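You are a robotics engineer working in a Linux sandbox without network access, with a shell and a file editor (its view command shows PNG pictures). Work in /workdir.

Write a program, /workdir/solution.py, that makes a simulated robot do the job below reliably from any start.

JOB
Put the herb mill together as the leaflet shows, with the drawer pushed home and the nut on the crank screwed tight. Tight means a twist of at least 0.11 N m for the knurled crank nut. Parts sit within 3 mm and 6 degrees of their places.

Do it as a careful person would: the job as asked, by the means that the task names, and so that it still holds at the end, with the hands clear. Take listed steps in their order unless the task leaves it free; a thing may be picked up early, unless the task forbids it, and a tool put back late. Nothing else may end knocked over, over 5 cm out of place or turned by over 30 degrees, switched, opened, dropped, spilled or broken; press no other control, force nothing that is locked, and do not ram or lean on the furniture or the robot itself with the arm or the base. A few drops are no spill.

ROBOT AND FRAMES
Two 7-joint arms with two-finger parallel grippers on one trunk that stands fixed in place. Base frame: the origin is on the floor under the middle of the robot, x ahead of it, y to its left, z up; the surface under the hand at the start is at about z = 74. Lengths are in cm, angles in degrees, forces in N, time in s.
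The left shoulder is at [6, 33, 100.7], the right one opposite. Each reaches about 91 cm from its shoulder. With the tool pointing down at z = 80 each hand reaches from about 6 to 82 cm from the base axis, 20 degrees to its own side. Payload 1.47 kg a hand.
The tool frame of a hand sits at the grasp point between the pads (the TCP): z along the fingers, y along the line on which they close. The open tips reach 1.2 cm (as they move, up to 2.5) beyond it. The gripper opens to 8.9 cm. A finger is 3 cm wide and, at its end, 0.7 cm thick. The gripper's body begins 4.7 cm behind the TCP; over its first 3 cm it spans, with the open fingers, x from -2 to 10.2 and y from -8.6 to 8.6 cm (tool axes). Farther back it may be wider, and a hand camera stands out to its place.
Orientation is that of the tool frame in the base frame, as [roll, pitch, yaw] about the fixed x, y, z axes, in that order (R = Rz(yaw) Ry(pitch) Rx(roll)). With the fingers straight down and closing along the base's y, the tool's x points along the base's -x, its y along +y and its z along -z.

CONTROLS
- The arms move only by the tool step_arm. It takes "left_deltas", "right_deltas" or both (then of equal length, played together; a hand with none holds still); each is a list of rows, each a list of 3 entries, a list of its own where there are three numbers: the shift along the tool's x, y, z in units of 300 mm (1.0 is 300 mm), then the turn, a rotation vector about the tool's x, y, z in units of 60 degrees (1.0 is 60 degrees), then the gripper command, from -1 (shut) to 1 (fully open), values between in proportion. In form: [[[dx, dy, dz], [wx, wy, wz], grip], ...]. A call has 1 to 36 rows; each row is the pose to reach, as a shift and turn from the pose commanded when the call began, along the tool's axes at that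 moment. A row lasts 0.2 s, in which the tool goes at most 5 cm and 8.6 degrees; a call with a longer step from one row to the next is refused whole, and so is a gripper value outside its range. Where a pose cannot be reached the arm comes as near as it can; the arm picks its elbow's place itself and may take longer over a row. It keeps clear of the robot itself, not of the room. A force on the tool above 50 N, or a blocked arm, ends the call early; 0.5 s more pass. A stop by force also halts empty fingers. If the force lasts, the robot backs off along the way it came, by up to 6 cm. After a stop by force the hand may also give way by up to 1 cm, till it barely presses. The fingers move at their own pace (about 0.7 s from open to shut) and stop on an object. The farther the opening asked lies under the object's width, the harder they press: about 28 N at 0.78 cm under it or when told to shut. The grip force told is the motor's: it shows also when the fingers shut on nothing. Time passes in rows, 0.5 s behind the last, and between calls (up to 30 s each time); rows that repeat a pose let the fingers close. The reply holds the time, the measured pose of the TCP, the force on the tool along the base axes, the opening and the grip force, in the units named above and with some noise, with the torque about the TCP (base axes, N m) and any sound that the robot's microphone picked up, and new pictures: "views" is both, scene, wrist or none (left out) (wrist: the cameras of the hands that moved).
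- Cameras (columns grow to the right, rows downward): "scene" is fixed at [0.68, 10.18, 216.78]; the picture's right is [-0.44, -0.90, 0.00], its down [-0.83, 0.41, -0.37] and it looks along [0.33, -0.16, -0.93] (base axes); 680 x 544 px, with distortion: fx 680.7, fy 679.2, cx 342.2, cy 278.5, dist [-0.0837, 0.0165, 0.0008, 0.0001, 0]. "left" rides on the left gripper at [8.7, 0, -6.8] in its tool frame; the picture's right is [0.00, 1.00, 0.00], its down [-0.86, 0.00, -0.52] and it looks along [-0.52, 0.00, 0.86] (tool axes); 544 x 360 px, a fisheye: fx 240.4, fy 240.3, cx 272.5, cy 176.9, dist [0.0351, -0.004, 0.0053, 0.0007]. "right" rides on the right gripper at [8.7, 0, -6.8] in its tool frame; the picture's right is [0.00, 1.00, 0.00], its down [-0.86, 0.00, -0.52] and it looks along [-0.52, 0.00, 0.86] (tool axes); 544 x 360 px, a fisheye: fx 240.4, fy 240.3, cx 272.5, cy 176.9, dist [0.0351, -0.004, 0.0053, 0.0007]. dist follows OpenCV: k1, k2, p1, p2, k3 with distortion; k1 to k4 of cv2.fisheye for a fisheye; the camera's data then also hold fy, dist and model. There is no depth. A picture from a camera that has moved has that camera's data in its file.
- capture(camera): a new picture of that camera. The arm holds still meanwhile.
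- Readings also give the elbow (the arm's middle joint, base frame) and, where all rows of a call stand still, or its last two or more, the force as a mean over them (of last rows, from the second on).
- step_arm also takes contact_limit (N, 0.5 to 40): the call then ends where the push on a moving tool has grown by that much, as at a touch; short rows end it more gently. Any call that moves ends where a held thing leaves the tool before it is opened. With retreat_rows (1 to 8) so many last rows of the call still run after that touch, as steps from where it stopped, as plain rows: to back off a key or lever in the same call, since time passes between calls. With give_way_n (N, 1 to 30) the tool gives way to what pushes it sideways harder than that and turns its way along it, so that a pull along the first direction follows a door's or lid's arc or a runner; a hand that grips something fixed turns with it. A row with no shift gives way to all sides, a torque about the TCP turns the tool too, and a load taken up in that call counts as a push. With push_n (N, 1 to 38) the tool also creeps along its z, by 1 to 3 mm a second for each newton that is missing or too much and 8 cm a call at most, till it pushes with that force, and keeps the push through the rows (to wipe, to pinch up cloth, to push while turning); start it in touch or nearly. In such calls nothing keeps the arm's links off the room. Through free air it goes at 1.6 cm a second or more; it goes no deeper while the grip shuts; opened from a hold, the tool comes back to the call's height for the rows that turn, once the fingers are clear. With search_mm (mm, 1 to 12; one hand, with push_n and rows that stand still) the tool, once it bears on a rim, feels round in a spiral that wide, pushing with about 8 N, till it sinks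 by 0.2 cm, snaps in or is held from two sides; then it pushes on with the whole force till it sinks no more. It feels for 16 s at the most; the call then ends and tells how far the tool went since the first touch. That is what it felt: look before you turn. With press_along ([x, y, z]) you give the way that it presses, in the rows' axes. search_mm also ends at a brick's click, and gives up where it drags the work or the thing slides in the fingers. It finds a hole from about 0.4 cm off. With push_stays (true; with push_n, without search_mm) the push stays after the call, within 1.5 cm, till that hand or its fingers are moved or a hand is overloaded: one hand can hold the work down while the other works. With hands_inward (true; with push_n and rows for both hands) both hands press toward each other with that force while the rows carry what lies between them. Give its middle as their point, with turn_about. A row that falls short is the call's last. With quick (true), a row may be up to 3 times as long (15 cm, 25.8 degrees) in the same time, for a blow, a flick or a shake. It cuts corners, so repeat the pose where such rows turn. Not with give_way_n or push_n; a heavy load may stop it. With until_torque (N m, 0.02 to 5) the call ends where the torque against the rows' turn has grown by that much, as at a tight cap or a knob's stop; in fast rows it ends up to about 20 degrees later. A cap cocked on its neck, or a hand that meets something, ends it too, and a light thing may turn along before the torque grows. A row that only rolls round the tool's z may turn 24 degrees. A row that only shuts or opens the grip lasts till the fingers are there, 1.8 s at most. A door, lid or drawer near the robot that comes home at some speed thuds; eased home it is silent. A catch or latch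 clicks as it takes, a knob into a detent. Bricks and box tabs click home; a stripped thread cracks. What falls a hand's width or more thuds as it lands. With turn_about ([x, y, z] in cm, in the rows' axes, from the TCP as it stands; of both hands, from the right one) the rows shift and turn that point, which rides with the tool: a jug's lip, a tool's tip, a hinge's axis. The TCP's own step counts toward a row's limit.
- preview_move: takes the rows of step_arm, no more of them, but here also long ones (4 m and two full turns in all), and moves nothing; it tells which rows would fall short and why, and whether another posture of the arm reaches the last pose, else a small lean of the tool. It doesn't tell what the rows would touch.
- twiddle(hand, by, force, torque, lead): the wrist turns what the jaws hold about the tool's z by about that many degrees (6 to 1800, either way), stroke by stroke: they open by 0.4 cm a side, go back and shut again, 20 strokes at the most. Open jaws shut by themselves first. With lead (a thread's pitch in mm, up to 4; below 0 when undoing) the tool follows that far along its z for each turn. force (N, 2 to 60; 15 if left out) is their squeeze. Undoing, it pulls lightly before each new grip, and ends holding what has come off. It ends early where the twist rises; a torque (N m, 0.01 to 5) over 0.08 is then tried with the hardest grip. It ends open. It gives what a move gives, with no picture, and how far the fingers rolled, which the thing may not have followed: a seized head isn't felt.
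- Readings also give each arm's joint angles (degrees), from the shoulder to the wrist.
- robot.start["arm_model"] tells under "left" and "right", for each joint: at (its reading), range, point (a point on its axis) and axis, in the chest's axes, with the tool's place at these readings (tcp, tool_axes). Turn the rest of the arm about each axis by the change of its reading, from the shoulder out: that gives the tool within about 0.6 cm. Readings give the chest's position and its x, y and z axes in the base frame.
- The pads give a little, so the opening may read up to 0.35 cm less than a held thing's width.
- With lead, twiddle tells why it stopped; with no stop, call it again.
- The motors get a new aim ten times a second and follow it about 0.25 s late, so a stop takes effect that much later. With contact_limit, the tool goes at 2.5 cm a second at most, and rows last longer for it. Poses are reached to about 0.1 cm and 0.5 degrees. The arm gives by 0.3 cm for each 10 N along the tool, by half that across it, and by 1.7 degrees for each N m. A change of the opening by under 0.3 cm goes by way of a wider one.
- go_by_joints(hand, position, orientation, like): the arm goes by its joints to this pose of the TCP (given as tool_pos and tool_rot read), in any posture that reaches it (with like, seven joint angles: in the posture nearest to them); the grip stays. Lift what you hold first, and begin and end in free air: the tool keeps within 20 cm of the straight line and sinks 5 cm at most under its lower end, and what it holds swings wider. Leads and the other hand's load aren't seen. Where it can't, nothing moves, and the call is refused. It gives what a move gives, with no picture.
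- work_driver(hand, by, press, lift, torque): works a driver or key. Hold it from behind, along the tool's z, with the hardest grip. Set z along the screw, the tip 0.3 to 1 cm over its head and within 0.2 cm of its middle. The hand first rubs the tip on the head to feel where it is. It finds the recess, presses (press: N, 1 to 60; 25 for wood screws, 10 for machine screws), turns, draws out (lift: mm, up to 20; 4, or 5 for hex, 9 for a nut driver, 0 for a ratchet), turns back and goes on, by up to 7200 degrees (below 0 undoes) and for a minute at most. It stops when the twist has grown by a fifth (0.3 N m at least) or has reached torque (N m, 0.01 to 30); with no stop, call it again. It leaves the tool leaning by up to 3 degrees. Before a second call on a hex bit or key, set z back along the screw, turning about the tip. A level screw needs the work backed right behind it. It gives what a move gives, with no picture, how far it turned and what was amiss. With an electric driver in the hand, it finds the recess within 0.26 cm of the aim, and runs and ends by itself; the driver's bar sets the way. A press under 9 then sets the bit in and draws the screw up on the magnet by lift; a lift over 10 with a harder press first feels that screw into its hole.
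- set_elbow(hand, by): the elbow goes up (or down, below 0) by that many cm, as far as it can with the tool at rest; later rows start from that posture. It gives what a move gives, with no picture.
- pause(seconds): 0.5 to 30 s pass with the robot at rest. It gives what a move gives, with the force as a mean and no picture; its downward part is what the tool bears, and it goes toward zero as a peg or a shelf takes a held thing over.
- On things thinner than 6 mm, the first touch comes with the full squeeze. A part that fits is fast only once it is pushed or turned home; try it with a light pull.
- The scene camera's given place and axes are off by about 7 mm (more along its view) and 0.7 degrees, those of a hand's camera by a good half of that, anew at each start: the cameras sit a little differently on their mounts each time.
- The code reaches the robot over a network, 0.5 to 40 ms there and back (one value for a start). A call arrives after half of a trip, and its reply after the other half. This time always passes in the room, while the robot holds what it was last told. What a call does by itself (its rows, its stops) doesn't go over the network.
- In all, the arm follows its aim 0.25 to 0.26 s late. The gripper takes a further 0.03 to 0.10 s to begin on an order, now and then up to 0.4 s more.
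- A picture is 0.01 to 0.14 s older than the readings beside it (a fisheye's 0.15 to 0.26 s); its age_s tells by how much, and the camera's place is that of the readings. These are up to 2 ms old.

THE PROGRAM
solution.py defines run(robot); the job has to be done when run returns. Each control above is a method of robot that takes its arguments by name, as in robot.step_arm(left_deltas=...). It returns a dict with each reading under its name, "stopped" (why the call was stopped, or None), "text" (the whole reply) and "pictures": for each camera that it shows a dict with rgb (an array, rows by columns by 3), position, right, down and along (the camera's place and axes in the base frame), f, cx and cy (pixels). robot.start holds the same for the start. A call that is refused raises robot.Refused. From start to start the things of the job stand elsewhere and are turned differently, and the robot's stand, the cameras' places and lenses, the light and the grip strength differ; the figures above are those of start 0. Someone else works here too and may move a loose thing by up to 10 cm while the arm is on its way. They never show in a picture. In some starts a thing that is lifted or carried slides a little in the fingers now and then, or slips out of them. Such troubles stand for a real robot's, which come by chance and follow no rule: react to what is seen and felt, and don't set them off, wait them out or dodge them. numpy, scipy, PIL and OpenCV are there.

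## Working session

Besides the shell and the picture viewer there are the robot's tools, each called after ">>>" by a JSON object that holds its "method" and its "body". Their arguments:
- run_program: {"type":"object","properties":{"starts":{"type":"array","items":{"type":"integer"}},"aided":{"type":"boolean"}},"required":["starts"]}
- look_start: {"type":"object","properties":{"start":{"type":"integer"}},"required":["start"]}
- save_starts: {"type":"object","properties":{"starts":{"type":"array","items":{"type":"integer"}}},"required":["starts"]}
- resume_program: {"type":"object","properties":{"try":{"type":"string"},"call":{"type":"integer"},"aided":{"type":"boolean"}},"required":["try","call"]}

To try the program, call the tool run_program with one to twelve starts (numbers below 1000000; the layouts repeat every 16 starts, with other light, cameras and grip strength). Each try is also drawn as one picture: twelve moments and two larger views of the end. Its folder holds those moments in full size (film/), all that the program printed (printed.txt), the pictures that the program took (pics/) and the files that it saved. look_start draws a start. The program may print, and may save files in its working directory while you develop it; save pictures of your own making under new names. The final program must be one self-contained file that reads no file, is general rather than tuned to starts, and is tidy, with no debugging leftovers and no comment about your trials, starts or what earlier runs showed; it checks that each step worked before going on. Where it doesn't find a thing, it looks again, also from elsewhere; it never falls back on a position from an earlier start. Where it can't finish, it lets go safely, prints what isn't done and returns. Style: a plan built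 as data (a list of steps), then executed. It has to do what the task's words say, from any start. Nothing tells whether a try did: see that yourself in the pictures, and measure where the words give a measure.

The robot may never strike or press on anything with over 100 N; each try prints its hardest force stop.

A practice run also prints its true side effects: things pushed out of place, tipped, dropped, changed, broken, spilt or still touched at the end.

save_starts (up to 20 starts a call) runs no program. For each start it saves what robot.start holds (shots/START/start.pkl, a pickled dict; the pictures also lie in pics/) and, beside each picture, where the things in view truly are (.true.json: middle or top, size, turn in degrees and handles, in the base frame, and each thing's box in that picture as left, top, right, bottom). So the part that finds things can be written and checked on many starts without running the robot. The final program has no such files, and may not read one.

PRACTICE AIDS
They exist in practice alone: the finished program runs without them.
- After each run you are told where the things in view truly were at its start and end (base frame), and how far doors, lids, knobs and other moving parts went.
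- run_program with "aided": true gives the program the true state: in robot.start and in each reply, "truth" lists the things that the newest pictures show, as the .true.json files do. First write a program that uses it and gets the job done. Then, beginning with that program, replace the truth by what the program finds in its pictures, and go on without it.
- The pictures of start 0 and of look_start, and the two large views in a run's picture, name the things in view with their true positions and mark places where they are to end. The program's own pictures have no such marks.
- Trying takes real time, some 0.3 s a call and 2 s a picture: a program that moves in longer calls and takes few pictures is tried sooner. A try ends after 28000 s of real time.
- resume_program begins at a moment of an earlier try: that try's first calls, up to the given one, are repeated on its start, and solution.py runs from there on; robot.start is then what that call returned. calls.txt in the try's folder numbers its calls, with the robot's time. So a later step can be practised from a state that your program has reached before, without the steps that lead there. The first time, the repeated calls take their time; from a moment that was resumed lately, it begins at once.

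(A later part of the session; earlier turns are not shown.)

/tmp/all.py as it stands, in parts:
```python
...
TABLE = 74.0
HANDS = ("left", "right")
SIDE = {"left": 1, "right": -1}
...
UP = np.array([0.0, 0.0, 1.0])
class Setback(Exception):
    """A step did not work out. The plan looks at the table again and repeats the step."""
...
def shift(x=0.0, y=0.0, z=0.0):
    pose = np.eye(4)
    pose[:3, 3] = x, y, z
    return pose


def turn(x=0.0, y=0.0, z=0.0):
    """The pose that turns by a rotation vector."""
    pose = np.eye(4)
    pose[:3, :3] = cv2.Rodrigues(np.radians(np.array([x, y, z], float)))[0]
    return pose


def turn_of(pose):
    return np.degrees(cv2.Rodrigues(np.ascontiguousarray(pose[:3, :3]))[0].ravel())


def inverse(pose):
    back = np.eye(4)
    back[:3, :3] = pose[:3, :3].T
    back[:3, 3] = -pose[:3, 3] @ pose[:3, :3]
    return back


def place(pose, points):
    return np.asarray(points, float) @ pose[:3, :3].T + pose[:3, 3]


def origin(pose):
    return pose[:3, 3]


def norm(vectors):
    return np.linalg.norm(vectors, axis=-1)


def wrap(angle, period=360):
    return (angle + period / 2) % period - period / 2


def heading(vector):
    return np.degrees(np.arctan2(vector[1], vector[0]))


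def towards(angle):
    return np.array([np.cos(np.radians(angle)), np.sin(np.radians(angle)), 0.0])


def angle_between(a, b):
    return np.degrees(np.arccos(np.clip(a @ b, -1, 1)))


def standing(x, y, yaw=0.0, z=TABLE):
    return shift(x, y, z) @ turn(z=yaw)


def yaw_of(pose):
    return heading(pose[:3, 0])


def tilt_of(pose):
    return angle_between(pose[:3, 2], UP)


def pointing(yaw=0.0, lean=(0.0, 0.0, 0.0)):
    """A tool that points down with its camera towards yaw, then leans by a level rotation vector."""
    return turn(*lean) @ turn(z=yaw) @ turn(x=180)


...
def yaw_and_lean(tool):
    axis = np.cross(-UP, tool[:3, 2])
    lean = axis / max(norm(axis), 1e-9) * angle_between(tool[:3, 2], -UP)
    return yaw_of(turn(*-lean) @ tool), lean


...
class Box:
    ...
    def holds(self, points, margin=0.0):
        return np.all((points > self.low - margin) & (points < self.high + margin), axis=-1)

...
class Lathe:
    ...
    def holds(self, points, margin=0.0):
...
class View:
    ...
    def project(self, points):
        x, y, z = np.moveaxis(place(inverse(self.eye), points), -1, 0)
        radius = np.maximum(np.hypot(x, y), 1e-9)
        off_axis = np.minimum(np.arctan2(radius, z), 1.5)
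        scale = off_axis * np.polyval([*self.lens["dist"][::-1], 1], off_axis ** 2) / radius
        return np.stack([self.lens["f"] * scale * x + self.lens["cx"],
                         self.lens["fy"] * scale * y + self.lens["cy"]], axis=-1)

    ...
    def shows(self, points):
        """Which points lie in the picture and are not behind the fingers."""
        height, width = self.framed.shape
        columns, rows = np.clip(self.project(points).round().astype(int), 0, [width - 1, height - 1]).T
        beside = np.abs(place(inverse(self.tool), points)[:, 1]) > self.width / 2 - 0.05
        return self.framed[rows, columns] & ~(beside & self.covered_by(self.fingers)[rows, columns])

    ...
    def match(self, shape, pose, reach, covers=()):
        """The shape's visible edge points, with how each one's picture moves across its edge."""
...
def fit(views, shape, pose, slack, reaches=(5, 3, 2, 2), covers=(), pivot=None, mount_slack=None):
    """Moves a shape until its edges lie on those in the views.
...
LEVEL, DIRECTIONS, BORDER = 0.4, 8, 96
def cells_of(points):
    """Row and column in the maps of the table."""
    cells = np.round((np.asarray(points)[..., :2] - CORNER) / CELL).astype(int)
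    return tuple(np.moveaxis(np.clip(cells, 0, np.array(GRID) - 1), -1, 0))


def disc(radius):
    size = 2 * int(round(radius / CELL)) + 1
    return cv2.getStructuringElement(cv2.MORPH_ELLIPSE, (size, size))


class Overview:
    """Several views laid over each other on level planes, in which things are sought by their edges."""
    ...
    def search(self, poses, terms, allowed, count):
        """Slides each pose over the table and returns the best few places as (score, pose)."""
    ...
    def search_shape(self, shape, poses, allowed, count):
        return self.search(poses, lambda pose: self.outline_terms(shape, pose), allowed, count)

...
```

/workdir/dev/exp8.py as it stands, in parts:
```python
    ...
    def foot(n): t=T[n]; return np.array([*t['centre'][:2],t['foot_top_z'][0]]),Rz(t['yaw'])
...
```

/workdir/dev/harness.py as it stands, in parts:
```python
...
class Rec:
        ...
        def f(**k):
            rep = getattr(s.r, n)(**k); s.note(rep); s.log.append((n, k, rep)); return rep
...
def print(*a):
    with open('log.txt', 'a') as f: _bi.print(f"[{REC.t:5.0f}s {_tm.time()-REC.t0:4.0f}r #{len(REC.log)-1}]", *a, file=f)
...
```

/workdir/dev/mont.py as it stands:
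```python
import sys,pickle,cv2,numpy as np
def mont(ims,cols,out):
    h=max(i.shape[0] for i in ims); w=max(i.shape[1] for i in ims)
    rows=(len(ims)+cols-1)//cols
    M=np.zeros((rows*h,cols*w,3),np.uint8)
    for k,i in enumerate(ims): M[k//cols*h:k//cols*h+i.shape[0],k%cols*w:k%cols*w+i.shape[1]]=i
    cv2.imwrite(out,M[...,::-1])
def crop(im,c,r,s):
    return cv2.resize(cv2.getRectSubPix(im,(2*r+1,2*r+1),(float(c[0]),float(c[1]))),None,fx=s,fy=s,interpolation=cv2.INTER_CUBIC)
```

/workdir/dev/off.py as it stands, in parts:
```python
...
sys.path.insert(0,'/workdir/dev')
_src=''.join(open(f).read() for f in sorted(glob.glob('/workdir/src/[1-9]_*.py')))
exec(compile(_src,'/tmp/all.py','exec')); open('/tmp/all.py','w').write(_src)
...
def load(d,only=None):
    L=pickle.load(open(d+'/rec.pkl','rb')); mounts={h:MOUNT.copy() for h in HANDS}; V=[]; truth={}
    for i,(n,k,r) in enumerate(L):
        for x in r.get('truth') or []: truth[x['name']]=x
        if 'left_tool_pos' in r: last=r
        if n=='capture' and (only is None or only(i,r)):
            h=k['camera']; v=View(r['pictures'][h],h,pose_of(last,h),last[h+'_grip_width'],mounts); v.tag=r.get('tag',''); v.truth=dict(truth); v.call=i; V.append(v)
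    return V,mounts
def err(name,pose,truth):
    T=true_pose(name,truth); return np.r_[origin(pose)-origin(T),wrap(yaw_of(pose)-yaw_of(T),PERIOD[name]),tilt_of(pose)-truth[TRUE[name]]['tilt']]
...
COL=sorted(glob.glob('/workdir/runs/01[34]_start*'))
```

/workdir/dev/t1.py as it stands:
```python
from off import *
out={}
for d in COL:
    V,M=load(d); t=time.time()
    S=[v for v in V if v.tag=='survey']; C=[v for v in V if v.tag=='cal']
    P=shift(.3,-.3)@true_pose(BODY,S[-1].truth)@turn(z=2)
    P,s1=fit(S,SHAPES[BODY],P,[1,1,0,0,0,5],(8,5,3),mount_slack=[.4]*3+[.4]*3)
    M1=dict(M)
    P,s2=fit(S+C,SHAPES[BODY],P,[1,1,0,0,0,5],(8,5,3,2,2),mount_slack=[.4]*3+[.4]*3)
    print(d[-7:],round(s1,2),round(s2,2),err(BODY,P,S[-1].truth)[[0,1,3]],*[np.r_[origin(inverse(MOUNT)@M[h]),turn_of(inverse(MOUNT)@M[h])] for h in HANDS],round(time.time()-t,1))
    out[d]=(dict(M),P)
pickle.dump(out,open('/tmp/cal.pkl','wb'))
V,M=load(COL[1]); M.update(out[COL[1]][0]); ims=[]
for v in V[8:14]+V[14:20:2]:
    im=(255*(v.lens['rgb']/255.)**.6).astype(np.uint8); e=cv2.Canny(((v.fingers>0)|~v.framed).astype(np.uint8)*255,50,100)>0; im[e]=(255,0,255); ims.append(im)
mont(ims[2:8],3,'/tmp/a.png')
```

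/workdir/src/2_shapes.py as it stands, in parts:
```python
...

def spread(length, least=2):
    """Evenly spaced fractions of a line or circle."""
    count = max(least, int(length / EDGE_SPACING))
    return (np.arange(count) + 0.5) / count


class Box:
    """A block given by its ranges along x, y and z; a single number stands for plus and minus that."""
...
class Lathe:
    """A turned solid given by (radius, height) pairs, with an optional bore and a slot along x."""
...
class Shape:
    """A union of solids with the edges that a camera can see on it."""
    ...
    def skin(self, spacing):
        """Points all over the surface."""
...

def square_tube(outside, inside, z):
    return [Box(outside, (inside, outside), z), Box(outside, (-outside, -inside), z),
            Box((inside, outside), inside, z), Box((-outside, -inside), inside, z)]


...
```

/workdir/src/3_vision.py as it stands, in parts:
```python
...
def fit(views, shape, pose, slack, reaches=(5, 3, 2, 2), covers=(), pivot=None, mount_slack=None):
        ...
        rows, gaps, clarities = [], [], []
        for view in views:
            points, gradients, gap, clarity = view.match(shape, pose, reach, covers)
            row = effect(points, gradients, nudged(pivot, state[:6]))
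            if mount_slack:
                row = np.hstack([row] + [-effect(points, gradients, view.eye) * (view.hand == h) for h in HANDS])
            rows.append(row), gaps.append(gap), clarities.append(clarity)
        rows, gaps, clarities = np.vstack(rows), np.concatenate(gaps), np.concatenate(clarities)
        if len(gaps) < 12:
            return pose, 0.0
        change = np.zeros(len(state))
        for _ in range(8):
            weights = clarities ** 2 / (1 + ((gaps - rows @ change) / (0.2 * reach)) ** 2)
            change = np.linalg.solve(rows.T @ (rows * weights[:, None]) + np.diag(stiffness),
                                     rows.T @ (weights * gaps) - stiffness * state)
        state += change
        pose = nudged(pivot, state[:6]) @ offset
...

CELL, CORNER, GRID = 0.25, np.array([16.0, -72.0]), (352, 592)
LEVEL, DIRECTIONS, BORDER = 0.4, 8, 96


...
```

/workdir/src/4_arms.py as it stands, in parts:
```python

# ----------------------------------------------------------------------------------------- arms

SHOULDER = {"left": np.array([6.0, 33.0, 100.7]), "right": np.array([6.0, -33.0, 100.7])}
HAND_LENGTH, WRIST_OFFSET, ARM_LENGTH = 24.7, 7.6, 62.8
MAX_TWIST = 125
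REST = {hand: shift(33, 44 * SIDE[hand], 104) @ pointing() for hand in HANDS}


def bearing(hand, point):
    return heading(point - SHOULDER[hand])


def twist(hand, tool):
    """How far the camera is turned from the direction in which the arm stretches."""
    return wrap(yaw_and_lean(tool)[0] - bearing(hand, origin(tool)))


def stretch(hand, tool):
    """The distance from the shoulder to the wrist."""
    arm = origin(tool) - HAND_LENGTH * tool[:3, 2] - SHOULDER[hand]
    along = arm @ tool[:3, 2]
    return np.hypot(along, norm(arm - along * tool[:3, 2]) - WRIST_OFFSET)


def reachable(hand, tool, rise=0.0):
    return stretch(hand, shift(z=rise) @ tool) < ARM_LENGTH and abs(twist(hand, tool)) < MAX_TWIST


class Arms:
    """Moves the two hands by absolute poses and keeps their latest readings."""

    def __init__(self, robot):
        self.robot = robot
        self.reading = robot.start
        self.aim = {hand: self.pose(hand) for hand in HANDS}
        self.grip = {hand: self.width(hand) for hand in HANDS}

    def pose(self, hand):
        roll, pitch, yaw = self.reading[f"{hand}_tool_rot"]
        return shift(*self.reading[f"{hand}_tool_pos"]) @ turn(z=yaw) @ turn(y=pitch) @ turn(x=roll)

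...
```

```bash
cd /workdir && cp -r src /tmp/src_old && python3 - <<'EOF'
import re
s=open('src/2_shapes.py').read()
a=s.index('def square_tube'); 
s=s[:a].rstrip()+'\n'
s=s.replace("def spread(length, least=2):","def spread(length, least=3):")
open('src/2_shapes.py','w').write(s)
open('src/2b_parts.py','w').write('''

# ---------------------------------------------------------------------------- the mill and the hand

BODY, DRAWER, RING, SPINDLE = "body", "drawer", "ring burr", "spindle"
HOPPER, COVER, CRANK, NUT = "hopper", "cover", "crank", "nut"

COLLAR = Lathe([(2.78, 9), (2.78, 9.7)], [(2.35, 9), (2.35, 9.7)], slot=0.5)
LUGS = Box((2.2, 2.85), 0.35, (0, 0.58)), Box((-2.85, -2.2), 0.35, (0, 0.58))
SQUARE = Box(0.41, 0.41, (10.74, 11.67))

# Each origin is at the foot. The body's mouth and the drawer's knob face -y, the crank's arm is along x.
SHAPES = {
    BODY: Shape(Box(6.58, 6.58, (0, 1.1)), Box(5.18, 5.18, (1.1, 7)), Box(5.45, 5.45, (7, 9)), COLLAR),
    DRAWER: Shape(Box(3.6, (-3.66, -2.91), (0, 4.4)), Box(2.42, (-2.91, 5.55), (0, 0.37)),
                  Box((2.42, 2.8), (-2.91, 6.1), (0, 3.88)), Box((-2.8, -2.42), (-2.91, 6.1), (0, 3.88)),
                  Box(2.42, (5.55, 6.1), (0, 3.88)),
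                  Lathe([(0.48, 3.66), (0.48, 4.72), (0.98, 4.73), (0.98, 6.07)], pose=shift(z=2.15) @ turn(x=90))),
    RING: Shape(Lathe([(2.25, 0), (2.25, 2.2)], [(1.58, 0), (1.77, 2.2)]), *LUGS),
    SPINDLE: Shape(Lathe([(0.48, 0), (0.48, 2)]), Lathe([(1.45, 2), (1.45, 2.2), (0.7, 4.1)]),
                   Lathe([(0.6, 4.1), (0.6, 10.74)]), SQUARE, Lathe([(0.3, 11.67), (0.3, 12.93)])),
    HOPPER: Shape(Lathe([(2.67, 0), (2.67, 1.45), (3, 2.6), (3, 5.6)],
                        [(2.42, 0), (2.42, 0.8), (1.84, 0.81), (1.84, 1.08), (2.38, 1.39), (2.75, 2.6), (2.75, 5.6)])),
    COVER: Shape(Lathe([(2.6, 0), (2.6, 0.57), (3, 0.58), (3, 1.08), (1.31, 1.09), (1.31, 2.44)],
                       [(0.61, 0), (0.61, 2.44)])),
    CRANK: Shape(Box(1.08, (0.48, 1.08), (0, 0.9)), Box(1.08, (-1.08, -0.48), (0, 0.9)),
                 Box((0.48, 1.08), 0.48, (0, 0.9)), Box((-1.08, -0.48), 0.48, (0, 0.9)), Box((1.08, 8), 0.72, (0, 0.3)),
                 Lathe([(1, 0.3), (1.2, 1), (1.2, 3.3), (0.8, 3.8)], pose=shift(x=7.35))),
    NUT: Shape(Lathe([(1, 0), (1, 0.49), (1.4, 0.5), (1.4, 1.47), (1.22, 1.79)])),
}
STAND = Shape(Lathe([(2.6, -0.2), (2.6, 2)]))
BOARD_FLOOR, BOARD_RIM, STAND_FLOOR, TALLEST_PART = 0.8, 1.1, 1.0, 14.0
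BOARD = Shape(Box(13.5, 10, (0, BOARD_RIM)))

# The small features that tell how a thing is turned, and the turns to try.
DETAILS = {
    BODY: (Shape(COLLAR), (0, 90)),
    RING: (Shape(*LUGS), range(0, 180, 6)),
    SPINDLE: (Shape(SQUARE), range(0, 90, 10)),
}


@dataclass(frozen=True)
class Grip:
    """A way to take a part: where in its own frame the finger tips go, and with which yaws."""
    spot: tuple
    heights: tuple
    width: float
    opening: float
    yaws: tuple = tuple(range(0, 360, 15))


@dataclass(frozen=True)
class Part:
    """How a part goes into the mill, in the body's frame. It is fitted in the first of its grips."""
    seat: tuple
    lead_in: float
    yaws: tuple
    grips: tuple
    lean: float = 0
    twists: tuple = ()
    way: tuple = (0, 0, -1)
    nose: tuple = (0, 0, 0)


ROUND, SQUARELY = tuple(range(0, 360, 45)), (0, 90, 180, 270)
PARTS = {
    DRAWER: Part((0, -2.29, 2.2), 9.3, (0,), (Grip((0, -1.2), (1.5, 2.2), 5.6, 8, (90, 270)),
                                              Grip((0, 5.83), (1.8,), 0.55, 3, (0, 180))),
                 way=(0, 1, 0), nose=(0, 6.1, 0)),
    RING: Part((0, 0, 9), 1.0, (0, 180), (Grip((0, 0), (0.9, 1.3), 4.5, 7),), twists=(3, -3, 7, -7)),
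    SPINDLE: Part((0, 0, 7), 2.6, SQUARELY, (Grip((0, 0), (8.5,), 1.2, 4),), lean=60),
    HOPPER: Part((0, 0, 10.2), 1.3, ROUND, (Grip((0, 0), (3.2, 3.9), 6, 8.4),)),
    COVER: Part((0, 0, 15.2), 5.1, ROUND, (Grip((0, 0), (1.3, 1.6, 1.85), 2.6, 5),)),
    CRANK: Part((0, 0, 17.75), 2.5, SQUARELY, (Grip((0, 0), (0.15, 0.4), 2.2, 4.7, (0, 180)),
                                               Grip((7.35, 0), (1.5,), 2.4, 5)), twists=(12, -12, 25, -25, 40)),
    NUT: Part((0, 0, 18.68), 1.7, ROUND, (Grip((0, 0), (0.55, 0.8), 2.8, 5),)),
}

FULL_OPENING = 8.9


def tip(width):
    """How far the finger tips reach beyond the TCP at an opening."""
    return float(np.interp(width, [0.35, 1.46, 3, 4.5, 6, 7.46, 8.9], [2.48, 2.54, 2.5, 2.35, 2.1, 1.74, 1.24]))


def finger_blocks(width):
    """Both fingers with their linkage, in the tool frame."""
    half, end = width / 2, tip(width)
    sizes = [(1.5, 0.8, (end - 3.3, end)), (1.6, 2.0, (end - 4.8, end - 3.3)), (1.7, 4.2, (-4.7, end - 4.8))]
    return [Box(x, sorted((side * half, side * (half + thick))), z) for x, thick, z in sizes for side in (1, -1)]


@lru_cache(maxsize=None)
def hand_cloud(width):
    """Points all over the fingers, the gripper's body and the wrist, in the tool frame."""
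    body = Box((-2, 10.2), 8.6, (-7.7, -4.7)), Box((-4.5, 11), 8.6, (-12, -7.7)), Box(5, 5, (-24, -12))
    return np.vstack([Shape(box).skin(0.6) for box in finger_blocks(width)] + [Shape(box).skin(1.1) for box in body])
''')
s=open('src/4_arms.py').read()
open('src/4_arms.py','w').write('''

# ----------------------------------------------------------------------------------------- arms

SHOULDER = {"left": np.array([6.0, 33.0, 100.7]), "right": np.array([6.0, -33.0, 100.7])}
UPPER_ARM, FOREARM, FOREARM_CRANK, HAND_LENGTH, WRIST_OFFSET = 29.8, 35.1, 12.8, 24.7, 7.6
LEAST_STRETCH, MOST_STRETCH, LEAST_BEND, MOST_TWIST = 22, 62.8, 12, 125
REST = {hand: shift(33, 42 * SIDE[hand], 104) @ pointing() for hand in HANDS}
REST_JOINTS = [-18, -37, 0, 137, 0, 80, -18]
SHORT = "the arm does not reach that far"


def bearing(hand, point):
    return heading(point - SHOULDER[hand])


def nearest_hand(point):
    return min(HANDS, key=lambda hand: norm(point - SHOULDER[hand]))


def twist(hand, tool):
    """How far the camera is turned from the direction in which the arm stretches."""
    return wrap(yaw_and_lean(tool)[0] - bearing(hand, origin(tool)))


def wrist_of(hand, tool):
    """The line from the shoulder to the wrist."""
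    arm = origin(tool) - HAND_LENGTH * tool[:3, 2] - SHOULDER[hand]
    across = arm - (arm @ tool[:3, 2]) * tool[:3, 2]
    return arm - WRIST_OFFSET * across / norm(across)


def reachable(hand, tool, spare=0.0):
    """Whether the arm gets there with its elbow up and its wrist well bent, so that it keeps its posture."""
    wrist = wrist_of(hand, tool)
    stretch = norm(wrist)
    if not LEAST_STRETCH < stretch < MOST_STRETCH - spare:
        return False
    inner = np.arccos((stretch ** 2 + FOREARM ** 2 - UPPER_ARM ** 2) / (2 * stretch * FOREARM))
    slope = np.arcsin(wrist[2] / stretch) - inner - np.radians(FOREARM_CRANK)
    below = np.sin(slope) * towards(heading(wrist)) - np.cos(slope) * UP
    return angle_between(tool[:3, 2], below) < 90 - LEAST_BEND and abs(twist(hand, tool)) < MOST_TWIST


def between(start, goal, step, swing):
    """The poses along the shortest way from start to goal."""
    line, rotation = origin(goal) - origin(start), turn_of(inverse(start) @ goal)
    count = int(np.ceil(max(norm(line) / step, norm(rotation) / swing, 1)))
    return [shift(*t * line) @ start @ turn(*t * rotation) for t in np.arange(1, count + 1) / count]


def sweep(hand, start, goal, step, swing):
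    """The same, with the start, and with the wrist turning the way round that its range allows."""
    yaw_a, yaw_b = (twist(hand, tool) + bearing(hand, origin(tool)) for tool in (start, goal))
    lean_a, lean_b = (yaw_and_lean(tool)[1] for tool in (start, goal))
    line, tipping = origin(goal) - origin(start), norm(lean_b - lean_a)
    count = int(np.ceil(max(norm(line) / step, np.hypot(tipping, abs(yaw_b - yaw_a) + tipping / 3) / swing, 1)))
    return [shift(*origin(start) + t * line) @ pointing(yaw_a + t * (yaw_b - yaw_a), lean_a + t * (lean_b - lean_a))
            for t in np.linspace(0, 1, count + 1)]


class Arms:
    """Moves the two hands by absolute poses and keeps their latest readings."""

    def __init__(self, robot):
        self.robot = robot
        self.reading = robot.start
        self.aim = {hand: self.pose(hand) for hand in HANDS}
        self.grip = {hand: FULL_OPENING for hand in HANDS}

    def pose(self, hand):
        roll, pitch, yaw = self.reading[f"{hand}_tool_rot"]
        return shift(*self.reading[f"{hand}_tool_pos"]) @ turn(z=yaw) @ turn(y=pitch) @ turn(x=roll)

    def width(self, hand):
        return self.reading[f"{hand}_grip_width"]

    def play(self, paths, **options):
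        """Runs one list of poses for each hand given. Returns why it ended early, or None."""
        count = max(len(path) for path in paths.values())
        for first in range(0, count, 36):
            rows = {}
            for hand, path in paths.items():
                poses = [path[min(i, len(path) - 1)] for i in range(first, min(first + 36, count))]
                grip = float(np.clip(2 * self.grip[hand] / FULL_OPENING - 1, -1, 1))
                steps = [inverse(self.aim[hand]) @ pose for pose in poses]
                rows[f"{hand}_deltas"] = [[(origin(step) / 30).tolist(), (turn_of(step) / 60).tolist(), grip]
                                          for step in steps]
            self.reading = self.robot.step_arm(**rows, **options)
            ends = {hand: path[min(first + 36, len(path)) - 1] for hand, path in paths.items()}
            errors = [inverse(end) @ self.pose(hand) for hand, end in ends.items()]
            short = "out of reach" in self.reading["text"] and any(
                norm(origin(error)) > 0.5 or norm(turn_of(error)) > 2 for error in errors)
            stopped = self.reading["stopped"] or (SHORT if short else None)
            yielded = "push_n" in options or "give_way_n" in options
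            self.aim.update({hand: self.pose(hand) for hand in paths} if stopped or yielded else ends)
            if stopped:
                return stopped
        return None

    def move(self, hand, goal, step=3.0, swing=8.0, hold=0, **options):
        return self.play({hand: between(self.aim[hand], goal, step, swing) + hold * [goal]}, **options)

    def nudge(self, hand, by, **options):
        return self.move(hand, shift(*by) @ self.aim[hand], **options)

    def set_grip(self, hand, width):
        self.grip[hand] = width
        self.play({hand: [self.aim[hand]]})

    def home_in(self, hand, goal, lever=(0, 0, 0), loose=np.zeros(3)):
        """Repeats small moves until a point that rides with the tool is in place, except along loose."""
        for _ in range(4):
            self.move(hand, goal, step=1.5)
            error = place(self.pose(hand), lever) - place(goal, lever)
            error -= loose * (error @ loose)
            if norm(error) < 0.05:
                break
            self.aim[hand] = shift(*error * 0.6) @ self.aim[hand]

    def twiddle(self, hand, **options):
        self.reading = self.robot.twiddle(hand=hand, **options)
        self.aim[hand], self.grip[hand] = self.pose(hand), self.width(hand)
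        return self.reading["stopped"]

    def straighten(self, hand):
        """Brings the elbow of a resting arm back up if it has wandered to the side."""
        joints = self.reading[f"{hand}_joint angles"]
        if max(abs(joints[2]), abs(joints[4])) > 30:
            self.reading = self.robot.go_by_joints(hand=hand, position=origin(REST[hand]).tolist(),
                                                   orientation=[180, 0, 0], like=REST_JOINTS)
            self.aim[hand] = self.pose(hand)
''')
s=open('src/3_vision.py').read()
s=s.replace("if len(gaps) < 12:","if len(gaps) < 6:")
s=s.replace('''CELL, CORNER, GRID = 0.25, np.array([16.0, -72.0]), (352, 592)
''','''CELL, CORNER, GRID = 0.25, np.array([16.0, -72.0]), (352, 592)
CELLS = np.dstack([*(CORNER[:, None, None] + CELL * np.indices(GRID)), np.full(GRID, TABLE)])
''')
open('src/3_vision.py','w').write(s)
EOF
sed -i "s#/workdir/src/\[1-9\]_\*.py#/workdir/src/[1-9]*.py#" dev/off.py; ls src; cd dev; sed -i '/^V,M=load(COL\[1\])/,$d' t1.py; python3 t1.py; grep -A3 -E "^(roll|pull|twiddle)" ../runs/012_start8/log.txt | grep -E "crank \[|^(roll|pull|tw)" | cut -c1-120
```

```text
1_core.py
2_shapes.py
2b_parts.py
3_vision.py
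4_arms.py
start16 0.65 0.67 [-0.01  0.03  0.04] [ 0.02 -0.29 -0.02 -0.05 -0.36  0.16] [-0.24 -0.15  0.55 -0.06  0.27  0.49] 2.6
start17 0.72 0.72 [ 0.01 -0.01  0.04] [ 0.02  0.01  0.27 -0.04 -0.17 -0.07] [ 0.26  0.16 -0.15 -0.16  0.17  0.17] 2.6
start18 0.7 0.71 [0.01 0.02 0.13] [ 0.04 -0.3   0.58 -0.64  0.27 -0.35] [ 0.02  0.3  -0.02 -0.01  0.2  -0.1 ] 2.4
start19 0.72 0.72 [ 0.04 -0.05  0.28] [ 0.17  0.29  0.48  0.09 -0.02 -0.03] [-0.07  0.03 -0.49  0.31  0.3   0.22] 2.4
start20 0.73 0.74 [-0.    0.03 -0.35] [ 0.07  0.06  0.26  0.    0.14 -0.07] [ 0.37  0.04 -0.1  -0.11  0.07 -0.41] 2.6
start21 0.75 0.75 [ 0.05  0.01 -0.05] [-0.3   0.24  0.99  0.12 -0.13  0.35] [-0.1   0.34 -1.12 -0.32  0.07 -0.  ] 2.2
start22 0.69 0.71 [-0.01 -0.03  0.49] [ 0.13 -0.05 -0.74  0.12 -0.38  0.  ] [ 0.05  0.52  0.34  0.45 -0.04 -0.25] 1.8
start23 0.62 0.68 [0.04 0.01 0.42] [ 0.23 -0.31 -0.13  0.1   0.29 -0.18] [0.46 0.41 0.15 0.24 0.53 0.02] 1.7
start25 0.65 0.67 [-0.02  0.01 -0.41] [-0.05  0.16  0.61  0.2   0.44  0.25] [ 0.58  0.22  0.01  0.41 -0.13  0.02] 2.6
start26 0.75 0.74 [-0.05  0.01 -0.03] [0.04 0.2  0.04 0.48 0.25 0.42] [ 0.27  0.02 -1.   -0.2   0.02  0.25] 2.3
start27 0.73 0.74 [-0.01  0.02  0.48] [-0.05  0.12  0.1  -0.29 -0.11  0.05] [-0.13 -0.24 -0.41 -0.2  -0.24  0.  ] 2.8
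start28 0.65 0.72 [-0.01 -0.04  0.31] [ 0.22  0.29 -0.51  0.08  0.26 -0.14] [ 0.16  0.57  0.46  0.12  0.6  -0.13] 2.3
start29 0.67 0.69 [-0.04 -0.02  0.18] [-0.13  0.23 -0.03 -0.01 -0.05  0.16] [ 0.39 -0.01 -0.13  0.21 -0.11  0.03] 2.1
start30 0.65 0.64 [-0.04  0.07 -0.36] [ 0.39  0.01 -0.16  0.14 -0.22  0.66] [-0.4   0.03  0.17  0.04 -0.12  0.25] 2.0
start31 0.77 0.8 [ 0.02  0.03 -0.43] [ 0.2   0.1   0.48 -0.21 -0.11  0.11] [-0.29  0.11 -0.74 -0.11  0.04 -0.3 ] 1.4
start72 0.76 0.74 [-0.   -0.02 -0.13] [ 0.3   0.21 -0.22  0.6  -0.5  -0.11] [-0.22  0.09 -0.51  0.17 -0.13 -0.16] 1.7
roll: t=179.2 p=[42.4   9.97 96.61] e=[0. 0. 0.] rot=[-179.8, -0.1, 15.1] F=[-0.9, 2.1, 2.1] T=[0.25, 0.07, 0.0] w=2.79 
   truth mill crank [40.9, 6.6, 93.2] -116.0 10 [90.5, 95.9]
roll: t=182.0 p=[42.44  9.91 96.59] e=[0. 0. 0.] rot=[179.9, -0.7, -70.2] F=[-0.2, 1.8, 0.3] T=[0.05, 0.05, -0.02] w=2.7
   truth mill crank [40.8, 6.3, 93.1] -117.0 11 [90.3, 95.9]
pull: t=183.8 p=[42.44  9.92 96.59] e=[0. 0. 0.] rot=[179.9, -0.7, -70.0] F=[-0.7, 1.2, -1.2] T=[-0.04, 0.07, -0.03] w=2
   truth mill crank [40.8, 6.3, 93.1] -116.0 11 [90.3, 95.9]
twiddle: t=232.7 p=[42.64 10.22 96.57] e=[ 0.2   0.31 -0.02] rot=[-180.0, -0.8, -69.8] F=[0.3, 0.1, -0.3] T=[0.0, 0.02, 
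   truth mill crank [39.3, 12.2, 93.2] 149.0 8 [90.6, 95.8]
twiddle: t=302.8 p=[42.63 10.39 96.33] e=[ 0.19  0.48 -0.26] rot=[-179.5, -0.8, -109.3] F=[-0.6, -0.2, -0.2] T=[0.02, 0.
   truth mill crank [38.9, 11.2, 93.3] 167.0 6 [90.9, 95.8]
twiddle: t=372.1 p=[42.47 10.34 96.22] e=[ 0.03  0.43 -0.37] rot=[-179.8, -0.8, -87.9] F=[0.3, 0.3, 0.1] T=[-0.01, 0.04,
   truth mill crank [40.5, 13.3, 93.6] 125.0 0 [91.7, 95.5]
```

```bash
cd /workdir && cat > src/5_scene.py <<'EOF'


# ---------------------------------------------------------------------------------------- scene

FLAT, FREE = (0.5, 0.5, 0, 0, 0, 5), (0.5, 0.5, 0.4, 6, 6, 5)
SEARCH_ORDER = (SPINDLE, DRAWER, HOPPER, COVER, CRANK, RING, NUT)
LABEL = np.array([[[x, -5.47, z] for x in xs for z in (7.6, 7.95, 8.3)]
                  for xs in ((-3.1, -2, -1, 1, 2, 3.1), (-4.9, -4.6, -4.3, 4.3, 4.6, 4.9))])


def is_flat(pose):
    return tilt_of(pose) < 0.1


def stamp(heights, points):
    np.maximum.at(heights, cells_of(points), points[:, 2])


def area_of(points, margin=0.0):
    """The cells of the table under the convex hull of some points."""
    area = np.zeros(GRID, np.uint8)
    cv2.fillConvexPoly(area, cv2.convexHull(np.stack(cells_of(points)[::-1], axis=-1).astype(np.int32)), 1)
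    return cv2.dilate(area, disc(margin)) > 0


def label_evidence(views, body):
    """Above zero if the brass label that marks the front is on the -y face, below if that face is plain."""
    points, evidence = place(body, LABEL), 0.0
    for view in views:
        sight = origin(view.eye) - points.mean(axis=(0, 1))
        weight = 30 * (-(sight @ body[:3, 1]) / norm(sight) - 0.2) / norm(sight)
        if weight > 0 and view.shows(points.reshape(-1, 3)).all():
            colours = view.colours(view.project(points)).mean(axis=1)
            label, beside = colours @ [1, 1, -2] / (colours.sum(axis=1) + 30)
            evidence += weight * (label - beside - 0.06)
    return evidence


class Scene:
    """What has been seen of the table and the things on it."""

    def __init__(self):
        self.poses = {}
        self.seated = {}
        self.stand = None
        self.complete = False
        self.ground = np.full(GRID, TABLE, np.float32)
        self.table = np.ones(GRID, bool)
        self.bare = np.zeros(GRID, bool)

    def pose(self, name):
        """Loose things are kept in the base frame, seated parts in the body's."""
        return self.poses[BODY] @ self.seated[name] if name in self.seated else self.poses[name]

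    def seat(self, name, pose):
        self.poses.pop(name, None)
        self.seated[name] = inverse(self.poses[BODY]) @ pose

    def forget(self, name):
        self.poses.pop(name, None)
        self.seated.pop(name, None)

    def loose(self):
        return [name for name in self.poses if name != BODY]

    def mill(self):
        return [BODY, *self.seated]

    def things(self, without=()):
        things = [(SHAPES[name], self.pose(name)) for name in [*self.poses, *self.seated] if name not in without]
        return things if self.stand is None else things + [(STAND, self.stand)]

    def heights(self, margin, without=()):
        """The top of everything on the table, widened by a margin. Parts not yet found may be anywhere."""
        heights = np.maximum(self.ground, np.float32(TABLE + (0 if self.complete else TALLEST_PART)))
        for shape, pose in self.things(without):
            stamp(heights, place(pose, shape.skin(0.2)))
        return cv2.dilate(heights, disc(margin))

    def map_table(self, views):
        """Finds the table top, the wall beside it, the leaflet and the two boards."""
        overview = Overview(views, [place(pose, shape.points) for shape, pose in self.things(self.loose())])
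        foreign = overview.foreign()
        wood = cv2.morphologyEx(np.uint8(foreign < 0.3), cv2.MORPH_OPEN, disc(1))
        _, patches, sizes, _ = cv2.connectedComponentsWithStats(wood)
        if len(sizes) < 2:
            raise Setback("the table top is not in view")
        self.bare = patches == 1 + sizes[1:, cv2.CC_STAT_AREA].argmax()
        self.table = area_of(CELLS[self.bare])
        self.ground = np.full(GRID, TABLE, np.float32)
        self.map_wall()
        self.map_leaflet(overview, foreign)
        for score, board in overview.search_shape(BOARD, [standing(0, 0, yaw) for yaw in range(0, 180, 3)], self.table, 2):
            if score > 0.5:
                board = fit(views, BOARD, board, FLAT, (4, 3, 2))[0]
                outside = (np.abs(place(inverse(board), CELLS)) - BOARD.high)[..., :2].max(axis=-1)
                self.ground[outside < 0.1] = TABLE + BOARD_RIM
                self.ground[outside < -0.6] = TABLE + BOARD_FLOOR

    def map_wall(self):
        rows = np.flatnonzero((np.abs(CELLS[:, 0, 0] - 60) < 16) & self.table.any(axis=1))
        edge = np.polyfit(CELLS[rows, 0, 0], [CELLS[row, self.table[row], 1].max() for row in rows], 1)
        self.ground[CELLS[..., 1] > np.maximum(np.polyval(edge, CELLS[..., 0]), 56)] = TABLE + 40

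    def map_leaflet(self, overview, foreign):
        """The leaflet stands behind the work and leans back. Its foot has wood in front and at both ends."""
        chart = np.pad(2 * foreign - 1, BORDER)
        sheet = [(x, y, 0) for x in (0.5, 1.5, 3) for y in range(-20, 21, 2)]
        around = [(-x, y, 0) for x, y, _ in sheet] + [(x, y, 0) for x in (-1, 0, 1) for y in (-23, -22, 22, 23)]
        opposite = -chart

        def terms(pose):
            return [(chart, p[:2]) for p in place(pose, sheet)] + [(opposite, p[:2]) for p in place(pose, around)]

        allowed = self.table & (CELLS[..., 0] > 70)
        for score, foot in overview.search([standing(0, 0, yaw) for yaw in range(-20, 21, 2)], terms, allowed, 1):
            if score > 0.5:
                x, y, _ = np.moveaxis(place(inverse(foot), CELLS), -1, 0)
                under = (np.abs(y) < 22) & (x > -0.5)
                self.ground[under] = TABLE + np.minimum(2 * x[under] + 2, 27)

    def search_body(self, views):
        """Where the body roughly stands. Its turn is known up to quarter turns, unless it was seen before."""
        starts = [standing(0, 0, yaw) for yaw in range(0, 90, 5)]
        for score, body in Overview(views).search_shape(SHAPES[BODY], starts, self.table, 1):
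            if score > 0.24:
                before = yaw_of(self.poses.get(BODY, body))
                return body @ turn(z=90 * round(wrap(before - yaw_of(body)) / 90))
        return None

    def best_turn(self, name, views, pose, covers):
        """Turns a nearly round thing about its axis till its small features match."""
        detail, turns = DETAILS[name]
        trials = [fit(views, detail, pose @ turn(z=by), (0, 0, 0, 0, 0, 3), (2,),
                      [*covers, (SHAPES[name], pose @ turn(z=by))], pose) for by in turns]
        return max(trials, key=lambda trial: trial[1])[0]

    def measure(self, name, views, pose, slack, reaches=(5, 3, 2, 2), pivot=None, held=()):
        """Fits one thing to the views, minding what stands in front of it. Returns its pose and support."""
        covers = [(shape, at) for shape, at in [*self.things([name]), *held] if norm(origin(at) - origin(pose)) < 25]
        pivot = shift(*place(pose, SHAPES[name].middle)) if pivot is None else pivot
        return fit(views, SHAPES[name], pose, slack, reaches, covers, pivot)

    def lay_flat(self, name, pose):
        """The pose in which a part stands on whatever is under it."""
        ground = self.ground[cells_of(place(pose, SHAPES[name].middle))] - TABLE
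        floor = STAND_FLOOR if name == SPINDLE else BOARD_FLOOR if ground > 0.4 else 0
        return standing(*origin(pose)[:2], yaw_of(pose), TABLE + floor)

    def clashes(self, name, pose):
        skin = place(pose, SHAPES[name].skin(0.4))
        return any(shape.holds(place(inverse(at), skin), 0.1).mean() > 0.03
                   for shape, at in self.things([name]) if shape is not STAND or name != SPINDLE)

    def find_part(self, name, overview, hints):
        """The best match for a part anywhere on the table, as (support, pose)."""
        shape = SHAPES[name]
        yaws = range(0, 360, 8) if name in (DRAWER, CRANK) else (0,)
        floors = (STAND_FLOOR,) if name == SPINDLE else (0, BOARD_FLOOR)
        starts = [standing(0, 0, yaw, TABLE + floor) for yaw in yaws for floor in floors]
        found = overview.search_shape(shape, starts, self.table & (self.ground < TABLE + 2), 10)
        matches = [(0.0, None)]
        for pose in hints + [pose for _, pose in found if not self.clashes(name, pose)][:4]:
            middle = place(pose, [shape.middle])
            views = [view for view in overview.views if view.shows(middle)[0]]
            views = sorted(views, key=lambda view: norm(origin(view.eye) - middle[0]))[:4]
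            if views:
                pose, support = self.measure(name, views, pose, FREE, (4, 3, 2, 2))
                flat, flat_support = self.measure(name, views, self.lay_flat(name, pose), FLAT, (2, 2))
                matches.append((flat_support, flat) if flat_support > support - 0.05 else (support, pose))
        return max(matches, key=lambda match: match[0])

    def find_parts(self, views, least_support):
        """Finds all parts that are not on the mill anew. Returns the names of those not found."""
        earlier = {name: self.poses.pop(name) for name in self.loose()}
        overview = Overview(views, [place(pose, shape.points) for shape, pose in self.things() if shape is not STAND])
        sought = [name for name in SEARCH_ORDER if name not in self.seated]
        for name in sought:
            support, pose = self.find_part(name, overview, [earlier[name]] if name in earlier else [])
            if support > least_support:
                self.poses[name] = pose
                if name == SPINDLE and is_flat(pose):
                    self.stand = pose
        return [name for name in sought if name not in self.poses]
EOF
cat > dev/t7.py <<'EOF'
from off import *
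cal=pickle.load(open('/tmp/cal.pkl','rb')); ims=[]; out={}
for d in COL[int(sys.argv[1])::2]:
    V,M=load(d,lambda i,r:r['tag']=='survey'); T=V[-1].truth; S=Scene(); t=time.time()
    S.map_table(V); B=S.search_body(V); t1=time.time()-t
    M.update(cal[d][0]); S.poses[BODY]=cal[d][1]; t=time.time(); S.map_table(V); t2=time.time()-t; t=time.time()
    sup={}; f=S.find_part
    def g(n,o,h): r=f(n,o,h); sup[n]=r[0]; return r
    S.find_part=g; miss=S.find_parts(V,.45); del S.find_part; S.complete=True
    print(d[-7:],'body',err(BODY,B,T)[:2],miss,'t %.1f %.1f %.1f'%(t1,t2,time.time()-t))
    for n in S.loose(): print('   ',f'{n:10s} {sup[n]:.2f}',err(n,S.poses[n],T),'' if is_flat(S.poses[n]) else 'TILT %.0f'%tilt_of(S.poses[n]))
    H=S.heights(0)-TABLE; im=cv2.applyColorMap(np.uint8(np.clip(np.sqrt(H)*48,0,255)),cv2.COLORMAP_TURBO)[...,::-1].copy(); im[S.bare&(H==0)]=(150,110,60); im[~S.table&(H==0)]=0
    for k,sz in(('mill leaflet',(21,9.65)),('crank board',(13.5,10)),('burr board',(13.5,10))):
        P=standing(*T[k]['centre'][:2],T[k]['yaw']); c=np.stack(cells_of(place(P,[[a*sz[0],b*sz[1],0] for a,b in((1,1),(1,-1),(-1,-1),(-1,1))]))[::-1],-1).astype(np.int32); cv2.polylines(im,[c],True,(255,255,255),1)
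    ims.append(im[::-1,::-1]); out[d]=(S,T)
mont(ims,3,f'/tmp/{"ab"[int(sys.argv[1])]}.png'); pickle.dump({d:(S.__dict__,T) for d,(S,T) in out.items()},open(f'/tmp/scenes{sys.argv[1]}.pkl','wb'))
EOF
cd dev; (python3 t7.py 0 > /tmp/o0.txt 2>&1 & python3 t7.py 1 > /tmp/o1.txt 2>&1; wait); cat /tmp/o0.txt /tmp/o1.txt
```

```text
start16 body [-0.35  0.05] [] t 2.8 1.8 12.0
    spindle    0.60 [-0.04 -0.01  0.    3.77  0.  ] 
    drawer     0.67 [-0.05  0.05  0.    0.01  0.  ] 
    hopper     0.70 [ 0.02  0.07  0.   -0.    0.  ] 
    cover      0.74 [-0.02 -0.    0.   -0.    0.  ] 
    crank      0.72 [ 0.01 -0.05  0.    0.47  0.  ] 
    ring burr  0.62 [ 0.01  0.06  0.   84.73  0.  ] 
    nut        0.79 [ 0.    0.06 -0.    0.    0.  ] 
start18 body [0.25 0.15] [] t 2.8 1.9 17.2
    spindle    0.65 [ 0.01  0.    0.16 -6.67  0.25] TILT 0
    drawer     0.69 [-0.02  0.03  0.    0.08  0.  ] 
    hopper     0.67 [-0.04  0.    0.    0.    0.  ] 
    cover      0.79 [ 0.03  0.06  0.   -0.    0.  ] 
    crank      0.73 [ 0.02  0.06  0.   -0.54  0.  ] 
    ring burr  0.62 [ 0.06  0.08  0.   59.77  0.  ] 
    nut        0.72 [-0.01  0.03  0.   -0.    0.  ] 
start20 body [0.3 0.3] [] t 5.3 3.6 21.3
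    spindle    0.57 [  0.05  -0.08   0.   -25.56   0.  ] 
    drawer     0.76 [ 0.03  0.04 -0.    0.3   0.  ] 
    hopper     0.77 [ 0.05 -0.05  0.    0.    0.  ] 
    cover      0.78 [ 0.01 -0.09  0.   -0.    0.  ] 
    crank      0.76 [ 0.05 -0.15  0.    0.32  0.  ] 
    ring burr  0.76 [-0.05 -0.02 -0.    0.67  0.  ] 
    nut        0.78 [ 0.13 -0.03 -0.    0.    0.  ] 
start22 body [0.  0.1] [] t 4.5 3.1 22.2
    spindle    0.58 [-0.03  0.04  0.    2.59  0.  ] 
    drawer     0.69 [-0.02  0.05 -0.    0.44  0.  ] 
    hopper     0.66 [-0.07  0.04  0.    0.    0.  ] 
    cover      0.74 [0.08 0.   0.   0.   0.  ] 
    crank      0.69 [ 0.01  0.03  0.   -0.04  0.  ] 
    ring burr  0.49 [-0.39 -0.1   0.78 63.3  -0.35] TILT 17
    nut        0.84 [ 0.09  0.03  0.   -0.    0.  ] 
start25 body [-0.05  0.6 ] [] t 5.6 3.9 24.4
    spindle    0.61 [  0.04   0.05  -0.   -16.23   0.  ] 
    drawer     0.69 [ 0.05  0.12 -0.    0.26  0.  ] 
    hopper     0.72 [-0. -0.  0. -0.  0.] 
    cover      0.76 [-0.    0.06  0.   -0.    0.  ] 
    crank      0.70 [-0.02  0.01  0.   -0.11  0.  ] 
    ring burr  0.68 [ -0.    -0.02   0.   -13.6    0.  ] 
    nut        0.72 [ 0.    0.04 -0.   -0.    0.  ] 
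start27 body [-0.1  -0.15] [] t 5.3 3.4 22.9
    spindle    0.69 [ 0.07  0.05  0.   -2.87  0.  ] 
    drawer     0.68 [-0.03  0.03 -0.   -0.63  0.  ] 
    hopper     0.73 [-0.04  0.05  0.    0.    0.  ] 
    cover      0.86 [0.02 0.03 0.   0.   0.  ] 
    crank      0.70 [-0.07  0.14  0.   -0.41  0.  ] 
    ring burr  0.70 [ 0.17  0.26  0.99  0.05 -0.63] TILT 17
    nut        0.86 [-0.01  0.06  0.    0.    0.  ] 
start29 body [0.1 0. ] [] t 5.5 3.3 18.6
    spindle    0.60 [-0.02 -0.12  0.    8.02  0.  ] 
    drawer     0.65 [ 0.06  0.   -0.   -0.4   0.  ] 
    hopper     0.58 [ 0.01  0.07 -0.    0.    0.  ] 
    cover      0.78 [ 0.06 -0.    0.    0.    0.  ] 
    crank      0.72 [-0.02  0.02 -0.   -0.24  0.  ] 
    ring burr  0.58 [ 0.03 -0.04  0.47 41.49 -2.44] TILT 5
    nut        0.75 [ 0.07  0.03 -0.    0.    0.  ] 
start31 body [0.35 0.3 ] [] t 4.9 3.4 21.0
    spindle    0.72 [0.11 0.01 0.   3.32 0.  ] 
    drawer     0.79 [ 0.08  0.04 -0.    0.14  0.  ] 
    hopper     0.81 [ 0.05 -0.03  0.   -0.    0.  ] 
    cover      0.88 [ 0.05  0.01  0.2  -0.    0.44] TILT 0
    crank      0.81 [0.02 0.03 0.12 0.32 1.  ] TILT 1
    ring burr  0.70 [ 0.11  0.04  0.   69.77  0.  ] 
    nut        0.87 [ 0.12  0.03  0.   -0.    0.  ] 
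start17 body [0.25 0.15] [] t 2.8 1.9 12.3
    spindle    0.71 [-0.   -0.01  0.   -1.95  0.  ] 
    drawer     0.78 [ 0.04  0.03  0.   -0.04  0.  ] 
    hopper     0.70 [ 0. -0. -0.  0.  0.] 
    cover      0.77 [ 0. -0. -0. -0.  0.] 
    crank      0.76 [ 0.06 -0.02 -0.    0.13  0.  ] 
    ring burr  0.64 [-0.24  0.02  0.92  2.9  -1.15] TILT 15
    nut        0.75 [ 0.02 -0.   -0.    0.    0.  ] 
start19 body [ 0.  -0.2] [] t 3.1 2.0 19.4
    spindle    0.71 [ 0.03  0.    0.   -1.17  0.  ] 
    drawer     0.80 [ 0.05 -0.06 -0.   -0.01  0.  ] 
    hopper     0.72 [ 0.01  0.01 -0.    0.    0.  ] 
    cover      0.81 [ 0.05 -0.04  0.   -0.    0.  ] 
    crank      0.75 [-0.08 -0.07  0.22 -0.84  1.23] TILT 1
    ring burr  0.75 [ 0.04  0.06 -0.    0.51  0.  ] 
    nut        0.81 [-0.02  0.01  0.   -0.    0.  ] 
start21 body [ 0.3 -0.5] [] t 5.4 3.4 20.6
    spindle    0.75 [0.03 0.15 0.12 6.51 0.96] TILT 1
    drawer     0.77 [ 0.02  0.11  0.   -0.54  0.  ] 
    hopper     0.65 [0.1  0.05 0.   0.   0.  ] 
    cover      0.80 [ 0.04  0.07 -0.    0.    0.  ] 
    crank      0.74 [ 0.03  0.03 -0.   -0.19  0.  ] 
    ring burr  0.64 [ 0.02  0.03  0.   69.69  0.  ] 
    nut        0.77 [0.1  0.09 0.   0.   0.  ] 
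start23 body [-0.35  0.6 ] [] t 4.7 2.9 23.2
    spindle    0.61 [ 0.1   0.09  0.   13.04  0.  ] 
    drawer     0.67 [ 0.06  0.09 -0.   -0.64  0.  ] 
    hopper     0.64 [ 0.07 -0.08  0.   -0.    0.  ] 
    cover      0.78 [ 0.11 -0.02  0.   -0.    0.  ] 
    crank      0.72 [ 0.02  0.04 -0.    0.04  0.  ] 
    ring burr  0.70 [ 0.02  0.12 -0.   58.06  0.  ] 
    nut        0.77 [ 0.09 -0.01 -0.    0.    0.  ] 
start26 body [-0.05  0.1 ] [] t 5.7 3.5 23.1
    spindle    0.70 [-0.02  0.07  0.   -3.24  0.  ] 
    drawer     0.80 [-0.01  0.08 -0.   -0.26  0.  ] 
    hopper     0.73 [0.02 0.05 0.   0.   0.  ] 
    cover      0.87 [-0.04 -0.01  0.    0.    0.  ] 
    crank      0.76 [ 0.01  0.01  0.   -0.25  0.  ] 
    ring burr  0.67 [ 0.08  0.05  0.   74.48  0.  ] 
    nut        0.80 [-0.08  0.04 -0.   -0.    0.  ] 
start28 body [0.5 0.9] [] t 5.3 3.3 21.3
    spindle    0.67 [ 0.01  0.05  0.17 -2.21  0.47] TILT 0
    drawer     0.76 [ 0.04  0.07  0.   -0.3   0.  ] 
    hopper     0.72 [ 0.04  0.03 -0.   -0.    0.  ] 
    cover      0.77 [ 0.06 -0.03  0.25  0.    0.12] TILT 0
    crank      0.73 [0.16 0.01 0.   0.21 0.  ] 
    ring burr  0.72 [ 0.1  -0.02  0.   -0.17  0.  ] 
    nut        0.74 [ 0.1  -0.09  0.   -0.    0.  ] 
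start30 body [-0.2  0.6] [] t 5.8 3.1 17.8
    spindle    0.61 [0.08 0.09 0.2  3.6  0.68] TILT 1
    drawer     0.70 [ 0.09  0.07 -0.   -0.01  0.  ] 
    hopper     0.66 [0.02 0.23 0.   0.   0.  ] 
    cover      0.68 [-0.12  0.19  0.04 -0.   -0.23] TILT 6
    crank      0.67 [-0.02  0.08  0.   -0.19  0.  ] 
    ring burr  0.63 [  0.02  -0.05   0.   -27.95   0.  ] 
    nut        0.72 [-0.03  0.15 -0.    0.    0.  ] 
start72 body [ 0.15 -0.05] [] t 4.5 3.5 21.9
    spindle    0.69 [ 0.06  0.03  0.31 -4.83  0.55] TILT 1
    drawer     0.73 [ 0.05  0.11  0.   -0.28  0.  ] 
    hopper     0.70 [ 0.11  0.04 -0.    0.    0.  ] 
    cover      0.84 [ 0.12  0.04  0.   -0.    0.  ] 
    crank      0.77 [ 0.02 -0.01  0.   -0.05  0.  ] 
    ring burr  0.72 [ 0.16  0.09  0.   26.18  0.  ] 
    nut        0.76 [ 0.1  -0.03 -0.   -0.    0.  ] 
```

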